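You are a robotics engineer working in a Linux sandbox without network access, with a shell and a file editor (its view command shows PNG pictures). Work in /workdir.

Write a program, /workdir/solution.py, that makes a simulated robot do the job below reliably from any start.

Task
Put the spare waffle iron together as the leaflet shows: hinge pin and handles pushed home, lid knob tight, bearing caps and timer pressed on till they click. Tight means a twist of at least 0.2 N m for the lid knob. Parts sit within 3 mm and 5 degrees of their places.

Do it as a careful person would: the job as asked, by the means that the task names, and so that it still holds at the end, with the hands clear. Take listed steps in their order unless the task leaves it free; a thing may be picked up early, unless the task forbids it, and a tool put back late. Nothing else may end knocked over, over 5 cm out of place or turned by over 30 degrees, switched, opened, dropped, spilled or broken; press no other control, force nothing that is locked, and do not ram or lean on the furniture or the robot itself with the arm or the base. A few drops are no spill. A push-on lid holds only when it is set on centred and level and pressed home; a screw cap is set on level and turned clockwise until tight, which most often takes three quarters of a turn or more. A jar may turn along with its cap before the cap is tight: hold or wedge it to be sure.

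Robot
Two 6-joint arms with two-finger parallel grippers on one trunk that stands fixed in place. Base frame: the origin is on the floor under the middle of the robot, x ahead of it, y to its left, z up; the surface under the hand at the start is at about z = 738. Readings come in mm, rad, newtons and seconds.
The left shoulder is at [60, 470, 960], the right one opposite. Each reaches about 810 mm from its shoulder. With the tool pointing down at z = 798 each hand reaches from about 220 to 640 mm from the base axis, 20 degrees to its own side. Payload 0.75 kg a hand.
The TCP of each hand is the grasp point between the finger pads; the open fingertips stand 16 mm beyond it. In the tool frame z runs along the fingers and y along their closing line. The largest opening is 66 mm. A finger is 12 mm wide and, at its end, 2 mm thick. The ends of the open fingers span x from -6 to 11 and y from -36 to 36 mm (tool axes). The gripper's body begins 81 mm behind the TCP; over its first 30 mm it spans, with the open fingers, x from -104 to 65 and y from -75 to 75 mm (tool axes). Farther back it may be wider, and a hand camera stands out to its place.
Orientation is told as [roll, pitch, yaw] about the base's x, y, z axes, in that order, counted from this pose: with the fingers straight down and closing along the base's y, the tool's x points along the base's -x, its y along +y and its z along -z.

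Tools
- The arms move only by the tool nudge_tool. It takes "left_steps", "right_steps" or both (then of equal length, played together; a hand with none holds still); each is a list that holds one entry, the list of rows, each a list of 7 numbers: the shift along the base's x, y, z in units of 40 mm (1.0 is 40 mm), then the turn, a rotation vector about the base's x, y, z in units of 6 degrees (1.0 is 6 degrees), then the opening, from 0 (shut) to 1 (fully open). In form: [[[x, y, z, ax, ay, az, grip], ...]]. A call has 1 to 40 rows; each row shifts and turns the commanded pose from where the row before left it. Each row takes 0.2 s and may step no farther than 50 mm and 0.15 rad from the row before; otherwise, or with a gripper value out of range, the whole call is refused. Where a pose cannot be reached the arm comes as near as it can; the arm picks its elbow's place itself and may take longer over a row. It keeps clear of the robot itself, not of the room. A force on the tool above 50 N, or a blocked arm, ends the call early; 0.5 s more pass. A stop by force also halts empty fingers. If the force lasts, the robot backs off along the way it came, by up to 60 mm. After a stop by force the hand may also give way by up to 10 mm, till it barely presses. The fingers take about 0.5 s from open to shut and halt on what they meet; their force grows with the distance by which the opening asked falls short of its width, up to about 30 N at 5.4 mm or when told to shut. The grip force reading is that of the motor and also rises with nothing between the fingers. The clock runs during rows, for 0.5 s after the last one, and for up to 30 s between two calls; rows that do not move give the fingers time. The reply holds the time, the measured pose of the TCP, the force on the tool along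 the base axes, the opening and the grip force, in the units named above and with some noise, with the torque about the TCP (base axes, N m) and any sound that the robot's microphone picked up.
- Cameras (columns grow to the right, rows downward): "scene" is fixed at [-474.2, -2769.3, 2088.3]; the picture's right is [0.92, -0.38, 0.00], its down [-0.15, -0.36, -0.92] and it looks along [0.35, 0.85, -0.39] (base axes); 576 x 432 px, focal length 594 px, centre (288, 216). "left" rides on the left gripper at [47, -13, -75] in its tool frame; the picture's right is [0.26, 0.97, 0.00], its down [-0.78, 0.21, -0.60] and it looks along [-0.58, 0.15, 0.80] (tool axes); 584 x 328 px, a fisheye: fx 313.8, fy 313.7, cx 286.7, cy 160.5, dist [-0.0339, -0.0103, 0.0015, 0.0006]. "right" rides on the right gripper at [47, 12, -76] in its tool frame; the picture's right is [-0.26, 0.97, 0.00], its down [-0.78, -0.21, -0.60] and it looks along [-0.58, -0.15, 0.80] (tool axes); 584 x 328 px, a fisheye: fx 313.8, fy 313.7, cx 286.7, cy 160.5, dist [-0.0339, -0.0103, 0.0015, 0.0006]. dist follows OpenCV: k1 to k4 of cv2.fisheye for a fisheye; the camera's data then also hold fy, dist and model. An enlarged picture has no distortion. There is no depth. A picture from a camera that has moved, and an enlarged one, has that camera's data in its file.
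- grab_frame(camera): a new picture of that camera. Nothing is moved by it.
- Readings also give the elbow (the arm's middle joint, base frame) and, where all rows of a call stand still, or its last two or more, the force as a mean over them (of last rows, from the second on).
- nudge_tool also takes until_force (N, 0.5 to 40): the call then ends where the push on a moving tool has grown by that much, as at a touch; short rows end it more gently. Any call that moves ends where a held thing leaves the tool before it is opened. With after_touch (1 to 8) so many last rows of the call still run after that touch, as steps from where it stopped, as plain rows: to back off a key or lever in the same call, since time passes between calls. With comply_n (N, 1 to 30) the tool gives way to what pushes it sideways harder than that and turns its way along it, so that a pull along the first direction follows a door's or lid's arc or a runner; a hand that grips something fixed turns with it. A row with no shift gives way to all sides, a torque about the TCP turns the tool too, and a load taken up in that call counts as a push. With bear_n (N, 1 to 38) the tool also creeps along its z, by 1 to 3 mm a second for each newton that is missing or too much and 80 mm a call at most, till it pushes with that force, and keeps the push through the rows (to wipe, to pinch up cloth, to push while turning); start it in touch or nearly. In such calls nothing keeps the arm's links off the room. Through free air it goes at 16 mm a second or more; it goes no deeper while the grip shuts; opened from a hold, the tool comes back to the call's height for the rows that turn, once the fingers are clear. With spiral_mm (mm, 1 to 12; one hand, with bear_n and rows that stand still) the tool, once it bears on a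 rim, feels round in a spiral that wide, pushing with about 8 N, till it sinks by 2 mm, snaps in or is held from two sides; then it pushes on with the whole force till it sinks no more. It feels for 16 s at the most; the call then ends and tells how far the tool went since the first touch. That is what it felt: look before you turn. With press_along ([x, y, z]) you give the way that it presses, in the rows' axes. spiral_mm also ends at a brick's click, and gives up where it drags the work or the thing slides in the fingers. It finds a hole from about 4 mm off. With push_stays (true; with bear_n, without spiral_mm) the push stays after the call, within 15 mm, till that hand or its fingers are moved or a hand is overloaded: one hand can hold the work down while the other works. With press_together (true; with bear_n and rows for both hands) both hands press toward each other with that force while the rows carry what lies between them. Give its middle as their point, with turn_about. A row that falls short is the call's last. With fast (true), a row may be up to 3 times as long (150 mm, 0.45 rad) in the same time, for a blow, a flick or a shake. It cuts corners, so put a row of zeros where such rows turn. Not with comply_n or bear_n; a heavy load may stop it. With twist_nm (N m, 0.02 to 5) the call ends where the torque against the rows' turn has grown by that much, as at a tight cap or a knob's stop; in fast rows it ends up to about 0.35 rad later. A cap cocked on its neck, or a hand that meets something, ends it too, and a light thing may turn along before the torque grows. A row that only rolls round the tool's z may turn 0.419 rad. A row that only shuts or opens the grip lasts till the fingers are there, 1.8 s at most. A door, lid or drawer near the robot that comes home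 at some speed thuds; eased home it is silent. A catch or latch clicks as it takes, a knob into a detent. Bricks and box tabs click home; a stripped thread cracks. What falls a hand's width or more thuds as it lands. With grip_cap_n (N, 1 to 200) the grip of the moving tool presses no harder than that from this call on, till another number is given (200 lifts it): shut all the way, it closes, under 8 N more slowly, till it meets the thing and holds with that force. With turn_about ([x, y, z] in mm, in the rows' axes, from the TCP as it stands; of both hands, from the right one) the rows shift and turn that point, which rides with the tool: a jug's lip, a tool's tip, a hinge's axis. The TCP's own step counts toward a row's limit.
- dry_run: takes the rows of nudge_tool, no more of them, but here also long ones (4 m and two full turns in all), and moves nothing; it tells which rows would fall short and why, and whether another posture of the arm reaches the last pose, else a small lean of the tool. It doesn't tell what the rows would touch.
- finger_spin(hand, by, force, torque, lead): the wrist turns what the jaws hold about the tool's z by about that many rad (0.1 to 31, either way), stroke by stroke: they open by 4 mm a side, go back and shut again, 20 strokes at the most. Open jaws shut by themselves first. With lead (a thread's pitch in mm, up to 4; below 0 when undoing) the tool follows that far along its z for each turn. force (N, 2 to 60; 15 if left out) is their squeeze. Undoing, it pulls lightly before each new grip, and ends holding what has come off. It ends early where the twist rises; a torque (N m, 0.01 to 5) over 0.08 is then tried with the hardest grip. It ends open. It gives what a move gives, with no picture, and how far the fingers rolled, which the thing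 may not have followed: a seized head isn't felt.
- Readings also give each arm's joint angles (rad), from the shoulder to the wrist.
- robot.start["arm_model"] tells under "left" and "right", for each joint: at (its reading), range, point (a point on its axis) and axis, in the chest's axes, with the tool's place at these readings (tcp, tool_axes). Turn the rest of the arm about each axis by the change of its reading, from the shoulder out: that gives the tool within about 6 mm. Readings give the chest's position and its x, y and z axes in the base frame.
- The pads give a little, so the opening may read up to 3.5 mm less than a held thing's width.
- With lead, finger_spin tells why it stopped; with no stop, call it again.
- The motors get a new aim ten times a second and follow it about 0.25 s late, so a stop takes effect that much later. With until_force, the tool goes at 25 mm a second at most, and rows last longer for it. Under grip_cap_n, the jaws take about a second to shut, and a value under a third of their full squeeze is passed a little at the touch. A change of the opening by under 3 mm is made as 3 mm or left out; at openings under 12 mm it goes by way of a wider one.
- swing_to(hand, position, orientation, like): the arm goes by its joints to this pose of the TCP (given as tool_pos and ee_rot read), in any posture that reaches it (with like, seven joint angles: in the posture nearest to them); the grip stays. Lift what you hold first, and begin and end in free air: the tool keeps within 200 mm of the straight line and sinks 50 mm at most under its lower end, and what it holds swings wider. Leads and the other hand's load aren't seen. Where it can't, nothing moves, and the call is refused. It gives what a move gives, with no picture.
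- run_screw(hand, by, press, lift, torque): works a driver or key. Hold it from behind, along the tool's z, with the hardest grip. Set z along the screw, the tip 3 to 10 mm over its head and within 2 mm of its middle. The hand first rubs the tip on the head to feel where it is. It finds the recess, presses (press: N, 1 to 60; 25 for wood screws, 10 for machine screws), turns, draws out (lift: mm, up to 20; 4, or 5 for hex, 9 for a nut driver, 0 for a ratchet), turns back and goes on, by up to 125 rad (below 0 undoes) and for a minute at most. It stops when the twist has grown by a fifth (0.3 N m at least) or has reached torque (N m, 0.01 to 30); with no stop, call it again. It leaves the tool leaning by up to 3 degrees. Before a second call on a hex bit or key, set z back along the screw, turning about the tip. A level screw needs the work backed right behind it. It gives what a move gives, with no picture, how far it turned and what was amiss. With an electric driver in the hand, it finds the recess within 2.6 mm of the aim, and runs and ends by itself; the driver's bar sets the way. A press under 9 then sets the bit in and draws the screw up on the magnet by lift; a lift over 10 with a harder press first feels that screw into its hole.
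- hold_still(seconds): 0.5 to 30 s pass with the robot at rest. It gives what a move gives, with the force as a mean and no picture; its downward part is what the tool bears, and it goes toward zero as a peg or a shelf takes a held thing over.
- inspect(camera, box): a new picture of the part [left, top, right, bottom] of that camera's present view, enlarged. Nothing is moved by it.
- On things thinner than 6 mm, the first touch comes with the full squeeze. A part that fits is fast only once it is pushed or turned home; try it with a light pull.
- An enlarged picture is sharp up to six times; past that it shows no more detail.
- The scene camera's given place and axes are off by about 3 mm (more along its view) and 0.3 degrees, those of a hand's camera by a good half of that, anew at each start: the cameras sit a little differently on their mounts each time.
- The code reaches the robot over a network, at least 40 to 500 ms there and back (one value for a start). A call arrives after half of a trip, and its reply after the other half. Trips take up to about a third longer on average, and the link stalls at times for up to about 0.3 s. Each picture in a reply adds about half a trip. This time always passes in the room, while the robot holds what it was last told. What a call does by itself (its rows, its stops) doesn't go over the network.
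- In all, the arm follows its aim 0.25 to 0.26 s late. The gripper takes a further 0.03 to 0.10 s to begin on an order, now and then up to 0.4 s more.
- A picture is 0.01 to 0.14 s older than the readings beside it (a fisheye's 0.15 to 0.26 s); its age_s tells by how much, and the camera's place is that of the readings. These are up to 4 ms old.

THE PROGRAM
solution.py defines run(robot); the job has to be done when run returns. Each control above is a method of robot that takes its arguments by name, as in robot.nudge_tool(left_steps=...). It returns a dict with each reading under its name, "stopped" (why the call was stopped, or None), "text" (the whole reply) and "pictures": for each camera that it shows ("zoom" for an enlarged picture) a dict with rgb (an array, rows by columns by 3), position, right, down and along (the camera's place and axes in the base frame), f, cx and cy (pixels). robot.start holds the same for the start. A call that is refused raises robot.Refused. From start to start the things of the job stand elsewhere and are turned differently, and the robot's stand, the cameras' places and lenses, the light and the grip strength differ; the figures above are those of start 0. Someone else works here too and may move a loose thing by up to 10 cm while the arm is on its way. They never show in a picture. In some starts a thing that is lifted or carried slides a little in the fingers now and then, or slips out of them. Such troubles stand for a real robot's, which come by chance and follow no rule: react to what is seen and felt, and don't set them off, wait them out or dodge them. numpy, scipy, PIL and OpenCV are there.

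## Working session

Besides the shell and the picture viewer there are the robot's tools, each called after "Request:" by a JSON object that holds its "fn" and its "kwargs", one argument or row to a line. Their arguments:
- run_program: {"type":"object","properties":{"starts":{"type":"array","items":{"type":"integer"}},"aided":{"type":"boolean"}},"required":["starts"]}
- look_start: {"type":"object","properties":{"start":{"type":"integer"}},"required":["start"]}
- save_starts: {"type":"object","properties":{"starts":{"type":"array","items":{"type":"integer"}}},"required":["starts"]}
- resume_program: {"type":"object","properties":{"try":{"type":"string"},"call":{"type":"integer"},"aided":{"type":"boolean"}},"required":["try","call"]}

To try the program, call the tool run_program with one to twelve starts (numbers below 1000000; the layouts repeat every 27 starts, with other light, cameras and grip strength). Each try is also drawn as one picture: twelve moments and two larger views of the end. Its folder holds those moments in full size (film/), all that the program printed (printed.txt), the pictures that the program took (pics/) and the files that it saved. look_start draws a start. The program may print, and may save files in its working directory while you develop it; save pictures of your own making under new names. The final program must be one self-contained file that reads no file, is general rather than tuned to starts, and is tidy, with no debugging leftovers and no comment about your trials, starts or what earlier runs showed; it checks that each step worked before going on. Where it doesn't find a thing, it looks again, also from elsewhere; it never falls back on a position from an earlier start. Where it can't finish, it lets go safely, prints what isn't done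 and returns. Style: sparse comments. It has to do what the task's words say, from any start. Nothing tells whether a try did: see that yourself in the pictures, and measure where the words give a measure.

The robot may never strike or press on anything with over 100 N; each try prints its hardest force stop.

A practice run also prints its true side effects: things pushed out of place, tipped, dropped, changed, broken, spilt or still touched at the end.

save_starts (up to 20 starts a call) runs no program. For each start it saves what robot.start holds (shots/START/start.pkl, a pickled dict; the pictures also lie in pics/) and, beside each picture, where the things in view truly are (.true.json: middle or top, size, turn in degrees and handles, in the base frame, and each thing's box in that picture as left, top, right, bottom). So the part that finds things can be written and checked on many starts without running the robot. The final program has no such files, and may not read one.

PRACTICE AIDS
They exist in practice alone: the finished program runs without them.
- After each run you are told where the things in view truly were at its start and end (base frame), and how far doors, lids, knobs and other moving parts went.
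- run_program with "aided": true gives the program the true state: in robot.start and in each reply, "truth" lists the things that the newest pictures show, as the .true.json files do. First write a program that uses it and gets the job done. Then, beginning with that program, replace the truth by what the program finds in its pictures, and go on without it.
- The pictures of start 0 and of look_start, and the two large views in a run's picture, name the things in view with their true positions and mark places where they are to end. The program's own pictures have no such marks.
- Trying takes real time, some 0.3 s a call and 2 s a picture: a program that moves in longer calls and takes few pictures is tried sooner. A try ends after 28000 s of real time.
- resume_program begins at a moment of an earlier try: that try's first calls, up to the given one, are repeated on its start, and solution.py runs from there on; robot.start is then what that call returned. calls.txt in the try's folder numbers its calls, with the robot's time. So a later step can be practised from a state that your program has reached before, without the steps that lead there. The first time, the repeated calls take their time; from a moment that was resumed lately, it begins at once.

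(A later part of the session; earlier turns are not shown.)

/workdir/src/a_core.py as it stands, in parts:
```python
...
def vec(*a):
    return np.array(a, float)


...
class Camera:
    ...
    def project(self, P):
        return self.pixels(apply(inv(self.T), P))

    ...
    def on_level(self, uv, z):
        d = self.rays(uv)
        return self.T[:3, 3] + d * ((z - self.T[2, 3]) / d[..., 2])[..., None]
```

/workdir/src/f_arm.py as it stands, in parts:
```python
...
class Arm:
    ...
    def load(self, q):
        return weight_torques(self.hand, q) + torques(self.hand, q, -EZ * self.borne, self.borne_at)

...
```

View /workdir/tmp/a.png

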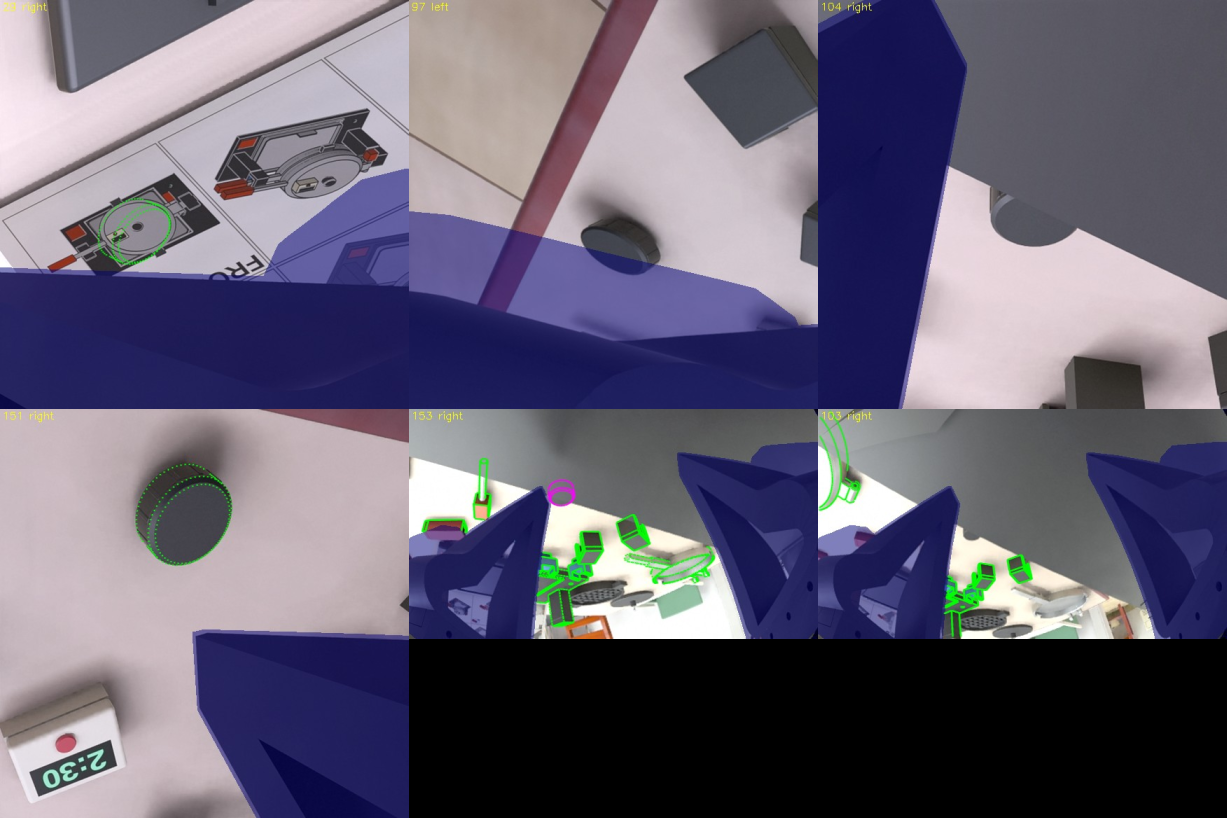

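```bash
cd /workdir && ls runs/037_start14/pics | sed -n '140,150p;200,215p' | tr '\n' ' '; grep -n "" runs/037_start14/calls.txt | sed -n '1,3p;103,106p' | cut -c1-150; cat src/g_find.py | sed -n 1,138p
```

```text
118_zoom.png 120_left.json 120_left.png 121_zoom.json 121_zoom.png 125_right.json 125_right.png 126_zoom.json 126_zoom.png 127_zoom.json 127_zoom.png 179_zoom.png 182_right.json 182_right.png 183_zoom.json 183_zoom.png 184_zoom.json 184_zoom.png 185_zoom.json 185_zoom.png 187_right.json 187_right.png 188_zoom.json 188_zoom.png 192_left.json 192_left.png 193_zoom.json 1:1 0.9 s swing_to
2:2 6.0 s nudge_tool
3:3 6.8 s swing_to
103:103 213.1 s grab_frame
104:104 213.8 s inspect
105:105 214.3 s inspect
106:106 222.2 s nudge_tool


# ---------------------------------------------------------------- finding parts on the table

RED, BLUE, DARK, GREEN, PLAIN = range(5)
UPRIGHT = np.eye(4)


def colours(view):
    """How much each pixel is red, blue, dark, green, or none of these."""
    if not hasattr(view, "colours"):
        rgb = cv2.GaussianBlur(view.rgb.astype(np.float32), (0, 0), 1.0)
        light = rgb.mean(2)
        r, g, b = np.moveaxis(rgb + 8, 2, 0)
        bright = np.percentile(light[view.free], 85) if view.free.any() else 200
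        red, blue, green = (np.clip(v, 0, 1) for v in (
            ((r - g) / r - 0.25) / 0.12, ((b - r) / b - 0.25) / 0.15, ((g - r) / g - 0.12) / 0.1 * (g > b)))
        vivid = np.maximum(red, blue)
        dark = np.clip((0.68 - light / bright) / 0.15, 0, 1) * (1 - vivid)
        view.colours = np.array([red, blue, dark, green, (1 - vivid) * (1 - dark)], np.float32)
    return view.colours


def paint(kind, P):
    """The colour of points on a part, or -1 where it tells nothing."""
    x, y, z = P.T
    if kind is FRAME:
        return np.where((abs(x - 140) < 20) & (abs(y + 72) < 18), RED, DARK)
    if kind is PIN:
        return np.where(y < -17, RED, -1)
    if kind is TIMER:
        top = np.where((abs(x) < 16) & (abs(y - 6.5) < 6), GREEN, np.where(np.hypot(x, y + 9.4) < 3.5, RED, -1))
        return np.where(z > 18, np.where((abs(x) > 8) & (y < -4), PLAIN, top), PLAIN)
    return np.full(len(P), {BLOCK: BLUE, HANDLE: RED, CAP: DARK, KNOB: DARK, EARED: DARK, BOSSED: DARK}.get(kind, -1))


def some(rows, most):
    return rows[np.random.RandomState(0).permutation(len(rows))[:most]]


def tint(view, kind, C):
    """How well the colours in a view agree with a part at C."""
    P = some(kind.skin, 1500)
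    uv = view.cam.pixels(apply(C, P))
    shown = view.inside(uv) & ~kind.shape.hides(P, inv(C)[:3, 3], -1.5)
    colour, (u, v) = paint(kind, P)[shown], uv[shown].round().astype(int).T
    agree = [min(1.0, colours(view)[c, v, u][colour == c].mean() * (3 if c == GREEN else 1))
             for c in np.unique(colour) if c >= 0 and (colour == c).sum() > 3]
    return np.mean(agree) if agree else 1.0


class Stencil:
    """What a part that rests in a given way shows from above: rows of x, y, level, direction or colour, weight."""

    def __init__(self, kind, rest):
        s, above = kind.shape, apply(inv(rest), (0, 0, 5000))
        X, seen, outline = s.facing(above)
        P, D = apply(rest, X), s.D @ rest[:3, :3].T
        keep = seen & (np.abs(D[:, 2]) < 0.3) & ~s.hides(X, above)
        keep &= (np.maximum(s.A @ rest[2, :3], s.B @ rest[2, :3]) > 0.5) & (P[:, 2] > 3)
        level = lambda z: np.round(z / 6) * 6
        edges = np.c_[P[:, :2], level(P[:, 2]), np.arctan2(D[:, 1], D[:, 0]), 1.0 + outline]
        self.edges = some(edges[keep], 110)
        self.edges[:, 4] /= self.edges[:, 4].sum()
        P, colour = apply(rest, kind.skin), paint(kind, kind.skin)
        keep = (colour >= 0) & ~s.hides(kind.skin, above, -0.8)
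        groups = [some(np.c_[P[:, :2], level(P[:, 2]), colour][keep & (colour == c)], 16) for c in set(colour[keep])]
        self.spots = np.vstack([np.zeros((0, 5))] + [np.c_[g, np.full(len(g), 0.6 / len(g) / len(groups))]
                                                     for g in groups])
        self.reach = np.linalg.norm(self.edges[:, :2], axis=1).max()


class Sweep:
    """Slides a stencil over a view that is laid out on the table, within a rectangle of it."""

    def __init__(self, view, C, stencil, low, high, free):
        self.view, self.C, self.stencil, self.free = view, C, stencil, free
        self.cell = np.clip(stencil.reach / 28, 1.5, 4.0)
        self.pad = int(stencil.reach / self.cell) + 6
        self.count = np.maximum(((high - low) / self.cell).astype(int), 1)
        self.origin = low - self.pad * self.cell
        self.grid = np.moveaxis(np.indices(self.count + 2 * self.pad), 0, -1) * self.cell + self.origin
        scale = view.cam.f[0] / np.linalg.norm(apply(C, (*(low + high) / 2, 0)))
        self.blur = 2 if scale * self.cell < 2.8 else 4 if scale * self.cell < 5.5 else 7
        self.levels, self.layers = {}, {}

    def layer(self, z, direction=None, colour=None):
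        if z not in self.levels:
            P = apply(self.C, np.dstack([self.grid, np.full(self.grid.shape[:2], z)]))
            uv = self.view.cam.pixels(P)
            ok = self.view.inside(uv) & (P[..., 2] > 30)
            u, v = np.moveaxis(np.where(ok[..., None], uv + 0.5, 0).astype(int), -1, 0)
            self.levels[z] = u, v, (ok & self.free[v, u]).astype(np.float32), np.gradient(uv, axis=(0, 1))
        u, v, ok, (along_x, along_y) = self.levels[z]
        key = z, direction, colour
        if key not in self.layers:
            if colour is None:
                t = along_x * np.cos(direction * np.pi / 16) + along_y * np.sin(direction * np.pi / 16)
                k = np.round(np.arctan2(t[..., 0], -t[..., 1]) / np.pi * BINS).astype(int) % BINS
                self.layers[key] = self.view.edge_maps(self.blur)[k, v, u] * ok
            else:
                self.layers[key] = (colours(self.view)[colour, v, u] - 0.5) * ok
        return self.layers[key], ok

    def scores(self, yaw, first, count):
        total, shown = np.zeros((2, *count), np.float32)
        R = rz(yaw)[:2, :2] / self.cell
        for rows in (self.stencil.edges, self.stencil.spots):
            places = np.round(rows[:, :2] @ R.T).astype(int) + self.pad + first
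            for (i, j), (z, what, weight) in zip(places.tolist(), rows[:, 2:].tolist()):
                if rows is self.stencil.edges:
                    layer, ok = self.layer(z, direction=round((what + yaw) / np.pi * 16) % 16)
                    shown += weight * ok[i:i + count[0], j:j + count[1]]
                else:
                    layer, ok = self.layer(z, colour=int(what))
                total += weight * layer[i:i + count[0], j:j + count[1]]
        return total / np.maximum(shown, 0.75) - (shown < 0.45)

    def places(self, turns, most):
        """The likeliest places, each as its score and a few poses."""
        step = self.cell / self.stencil.reach
        yaws = np.arange(0, 2 * np.pi / turns, max(2 * step, 6 * DEG)) if turns else np.zeros(1)
        stack = np.array([self.scores(yaw, 0, self.count) for yaw in yaws])
        best, found = stack.max(0), []
        while len(found) < most and best.max() > 0.12:
            at = np.array(np.unravel_index(best.argmax(), best.shape))
            by_yaw, poses = stack[(slice(None), *(slice(max(a - 2, 0), a + 3) for a in at))].max((1, 2)), []
            for _ in range(2 if turns else 1):
                coarse = yaws[by_yaw.argmax()]
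                by_yaw[np.abs(wrap(yaws - coarse, 2 * np.pi / max(turns, 1))) < 0.5] = -9
                fine = coarse + (np.arange(-3, 4) * 1.5 * DEG if turns else np.zeros(1))
                near = np.array([self.scores(yaw, at - 3, (7, 7)) for yaw in fine])
                k, i, j = np.unravel_index(near.argmax(), near.shape)
                poses.append((near.max(), flat(*self.grid[tuple(at + self.pad - 3 + (i, j))], 0, fine[k])))
            top = max(score for score, _ in poses)
            found.append((top, [T for score, T in poses if score > 0.7 * top]))
            best[np.linalg.norm(np.moveaxis(np.indices(best.shape), 0, -1) - at, axis=2) * self.cell < 28] = -9
        return found
```

```bash
cd /workdir && cat > tmp/s.py <<'E'
import json,numpy as np
exec(open('src/a_core.py').read())
np.set_printoptions(suppress=True,precision=1)
L=[]
for n,px in ((153,((0,66),(444,201))),(103,((0,54),(403,283)))):
    c=Camera(json.load(open(f'runs/037_start14/pics/{n}_right.json')))
    print(n,c.T[:3,3], [c.on_level(p,z) for p in px for z in (800,830,860)])
j=json.load(open('start0/pics/000_scene.json')); c=Camera(j)
im=cv2.imread('shots/0/pics/000_scene.png'); k=4
big=cv2.resize(im[100:330,90:400],None,fx=k,fy=k,interpolation=cv2.INTER_CUBIC)
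for z,col in ((830,(0,255,0)),(850,(0,0,255))):
  for x in (150,170):
    for y in range(-650,651,50):
        u=(c.project(vec(x,y,z))-(90,100)+0.5)*k; cv2.circle(big,tuple(u.round().astype(int)),1,col,-1)
cv2.imwrite('tmp/a.png',big)
E
rm -f tmp/a.png; python tmp/s.py
```

```text
Traceback (most recent call last):
  File "/workdir/tmp/s.py", line 6, in <module>
    c=Camera(json.load(open(f'runs/037_start14/pics/{n}_right.json')))
                       ~~~~^^^^^^^^^^^^^^^^^^^^^^^^^^^^^^^^^^^^^^^^^
FileNotFoundError: [Errno 2] No such file or directory: 'runs/037_start14/pics/153_right.json'
```

View /workdir/tmp/a.png

```text
The path /workdir/tmp/a.png does not exist. Please provide a valid path.
```

```bash
cd /workdir && ls runs/037_start14/pics | grep right.json | tr '\n' ' '; python - <<'E'
import cv2,glob,numpy as np
for n in (153,103):
    a=cv2.imread(f'/workdir/runs/037_start14/v{n:04d}.jpg')[...,1].astype(float)
    r=[(np.corrcoef(a.ravel(),cv2.imread(f)[...,1].ravel())[0,1],f) for f in glob.glob('/workdir/runs/037_start14/pics/*_right.png')]
    print(n,max(r))
E
```

```text
000_right.json 017_right.json 029_right.json 042_right.json 051_right.json 062_right.json 068_right.json 072_right.json 075_right.json 080_right.json 094_right.json 097_right.json 125_right.json 130_right.json 132_right.json 134_right.json 137_right.json 139_right.json 141_right.json 144_right.json 169_right.json 172_right.json 174_right.json 176_right.json 178_right.json 182_right.json 187_right.json 153 (np.float64(0.9097675076585398), '/workdir/runs/037_start14/pics/182_right.png')
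103 (np.float64(0.8995018779893461), '/workdir/runs/037_start14/pics/125_right.png')
```

```bash
cd /workdir && sed -i 's/for n,px in ((153,/for n,px in ((182,/; s/,(103,((0,54)/,(125,((0,54)/' tmp/s.py && rm -f tmp/a.png; python tmp/s.py
```

```text
182 [  84.1 -313.1  924.7] [array([ 216.7, -369.6,  800. ]), array([ 184.8, -356. ,  830. ]), array([ 152.9, -342.4,  860. ]), array([200.2, 159.8, 800. ]), array([172.3,  46. , 830. ]), array([144.4, -67.7, 860. ])]
125 [  37.3 -382.3  990.3] [array([ 219.7, -465.7,  800. ]), array([ 191. , -452.6,  830. ]), array([ 162.2, -439.4,  860. ]), array([274.9, 423. , 800. ]), array([237.5, 296. , 830. ]), array([200. , 169.1, 860. ])]
```

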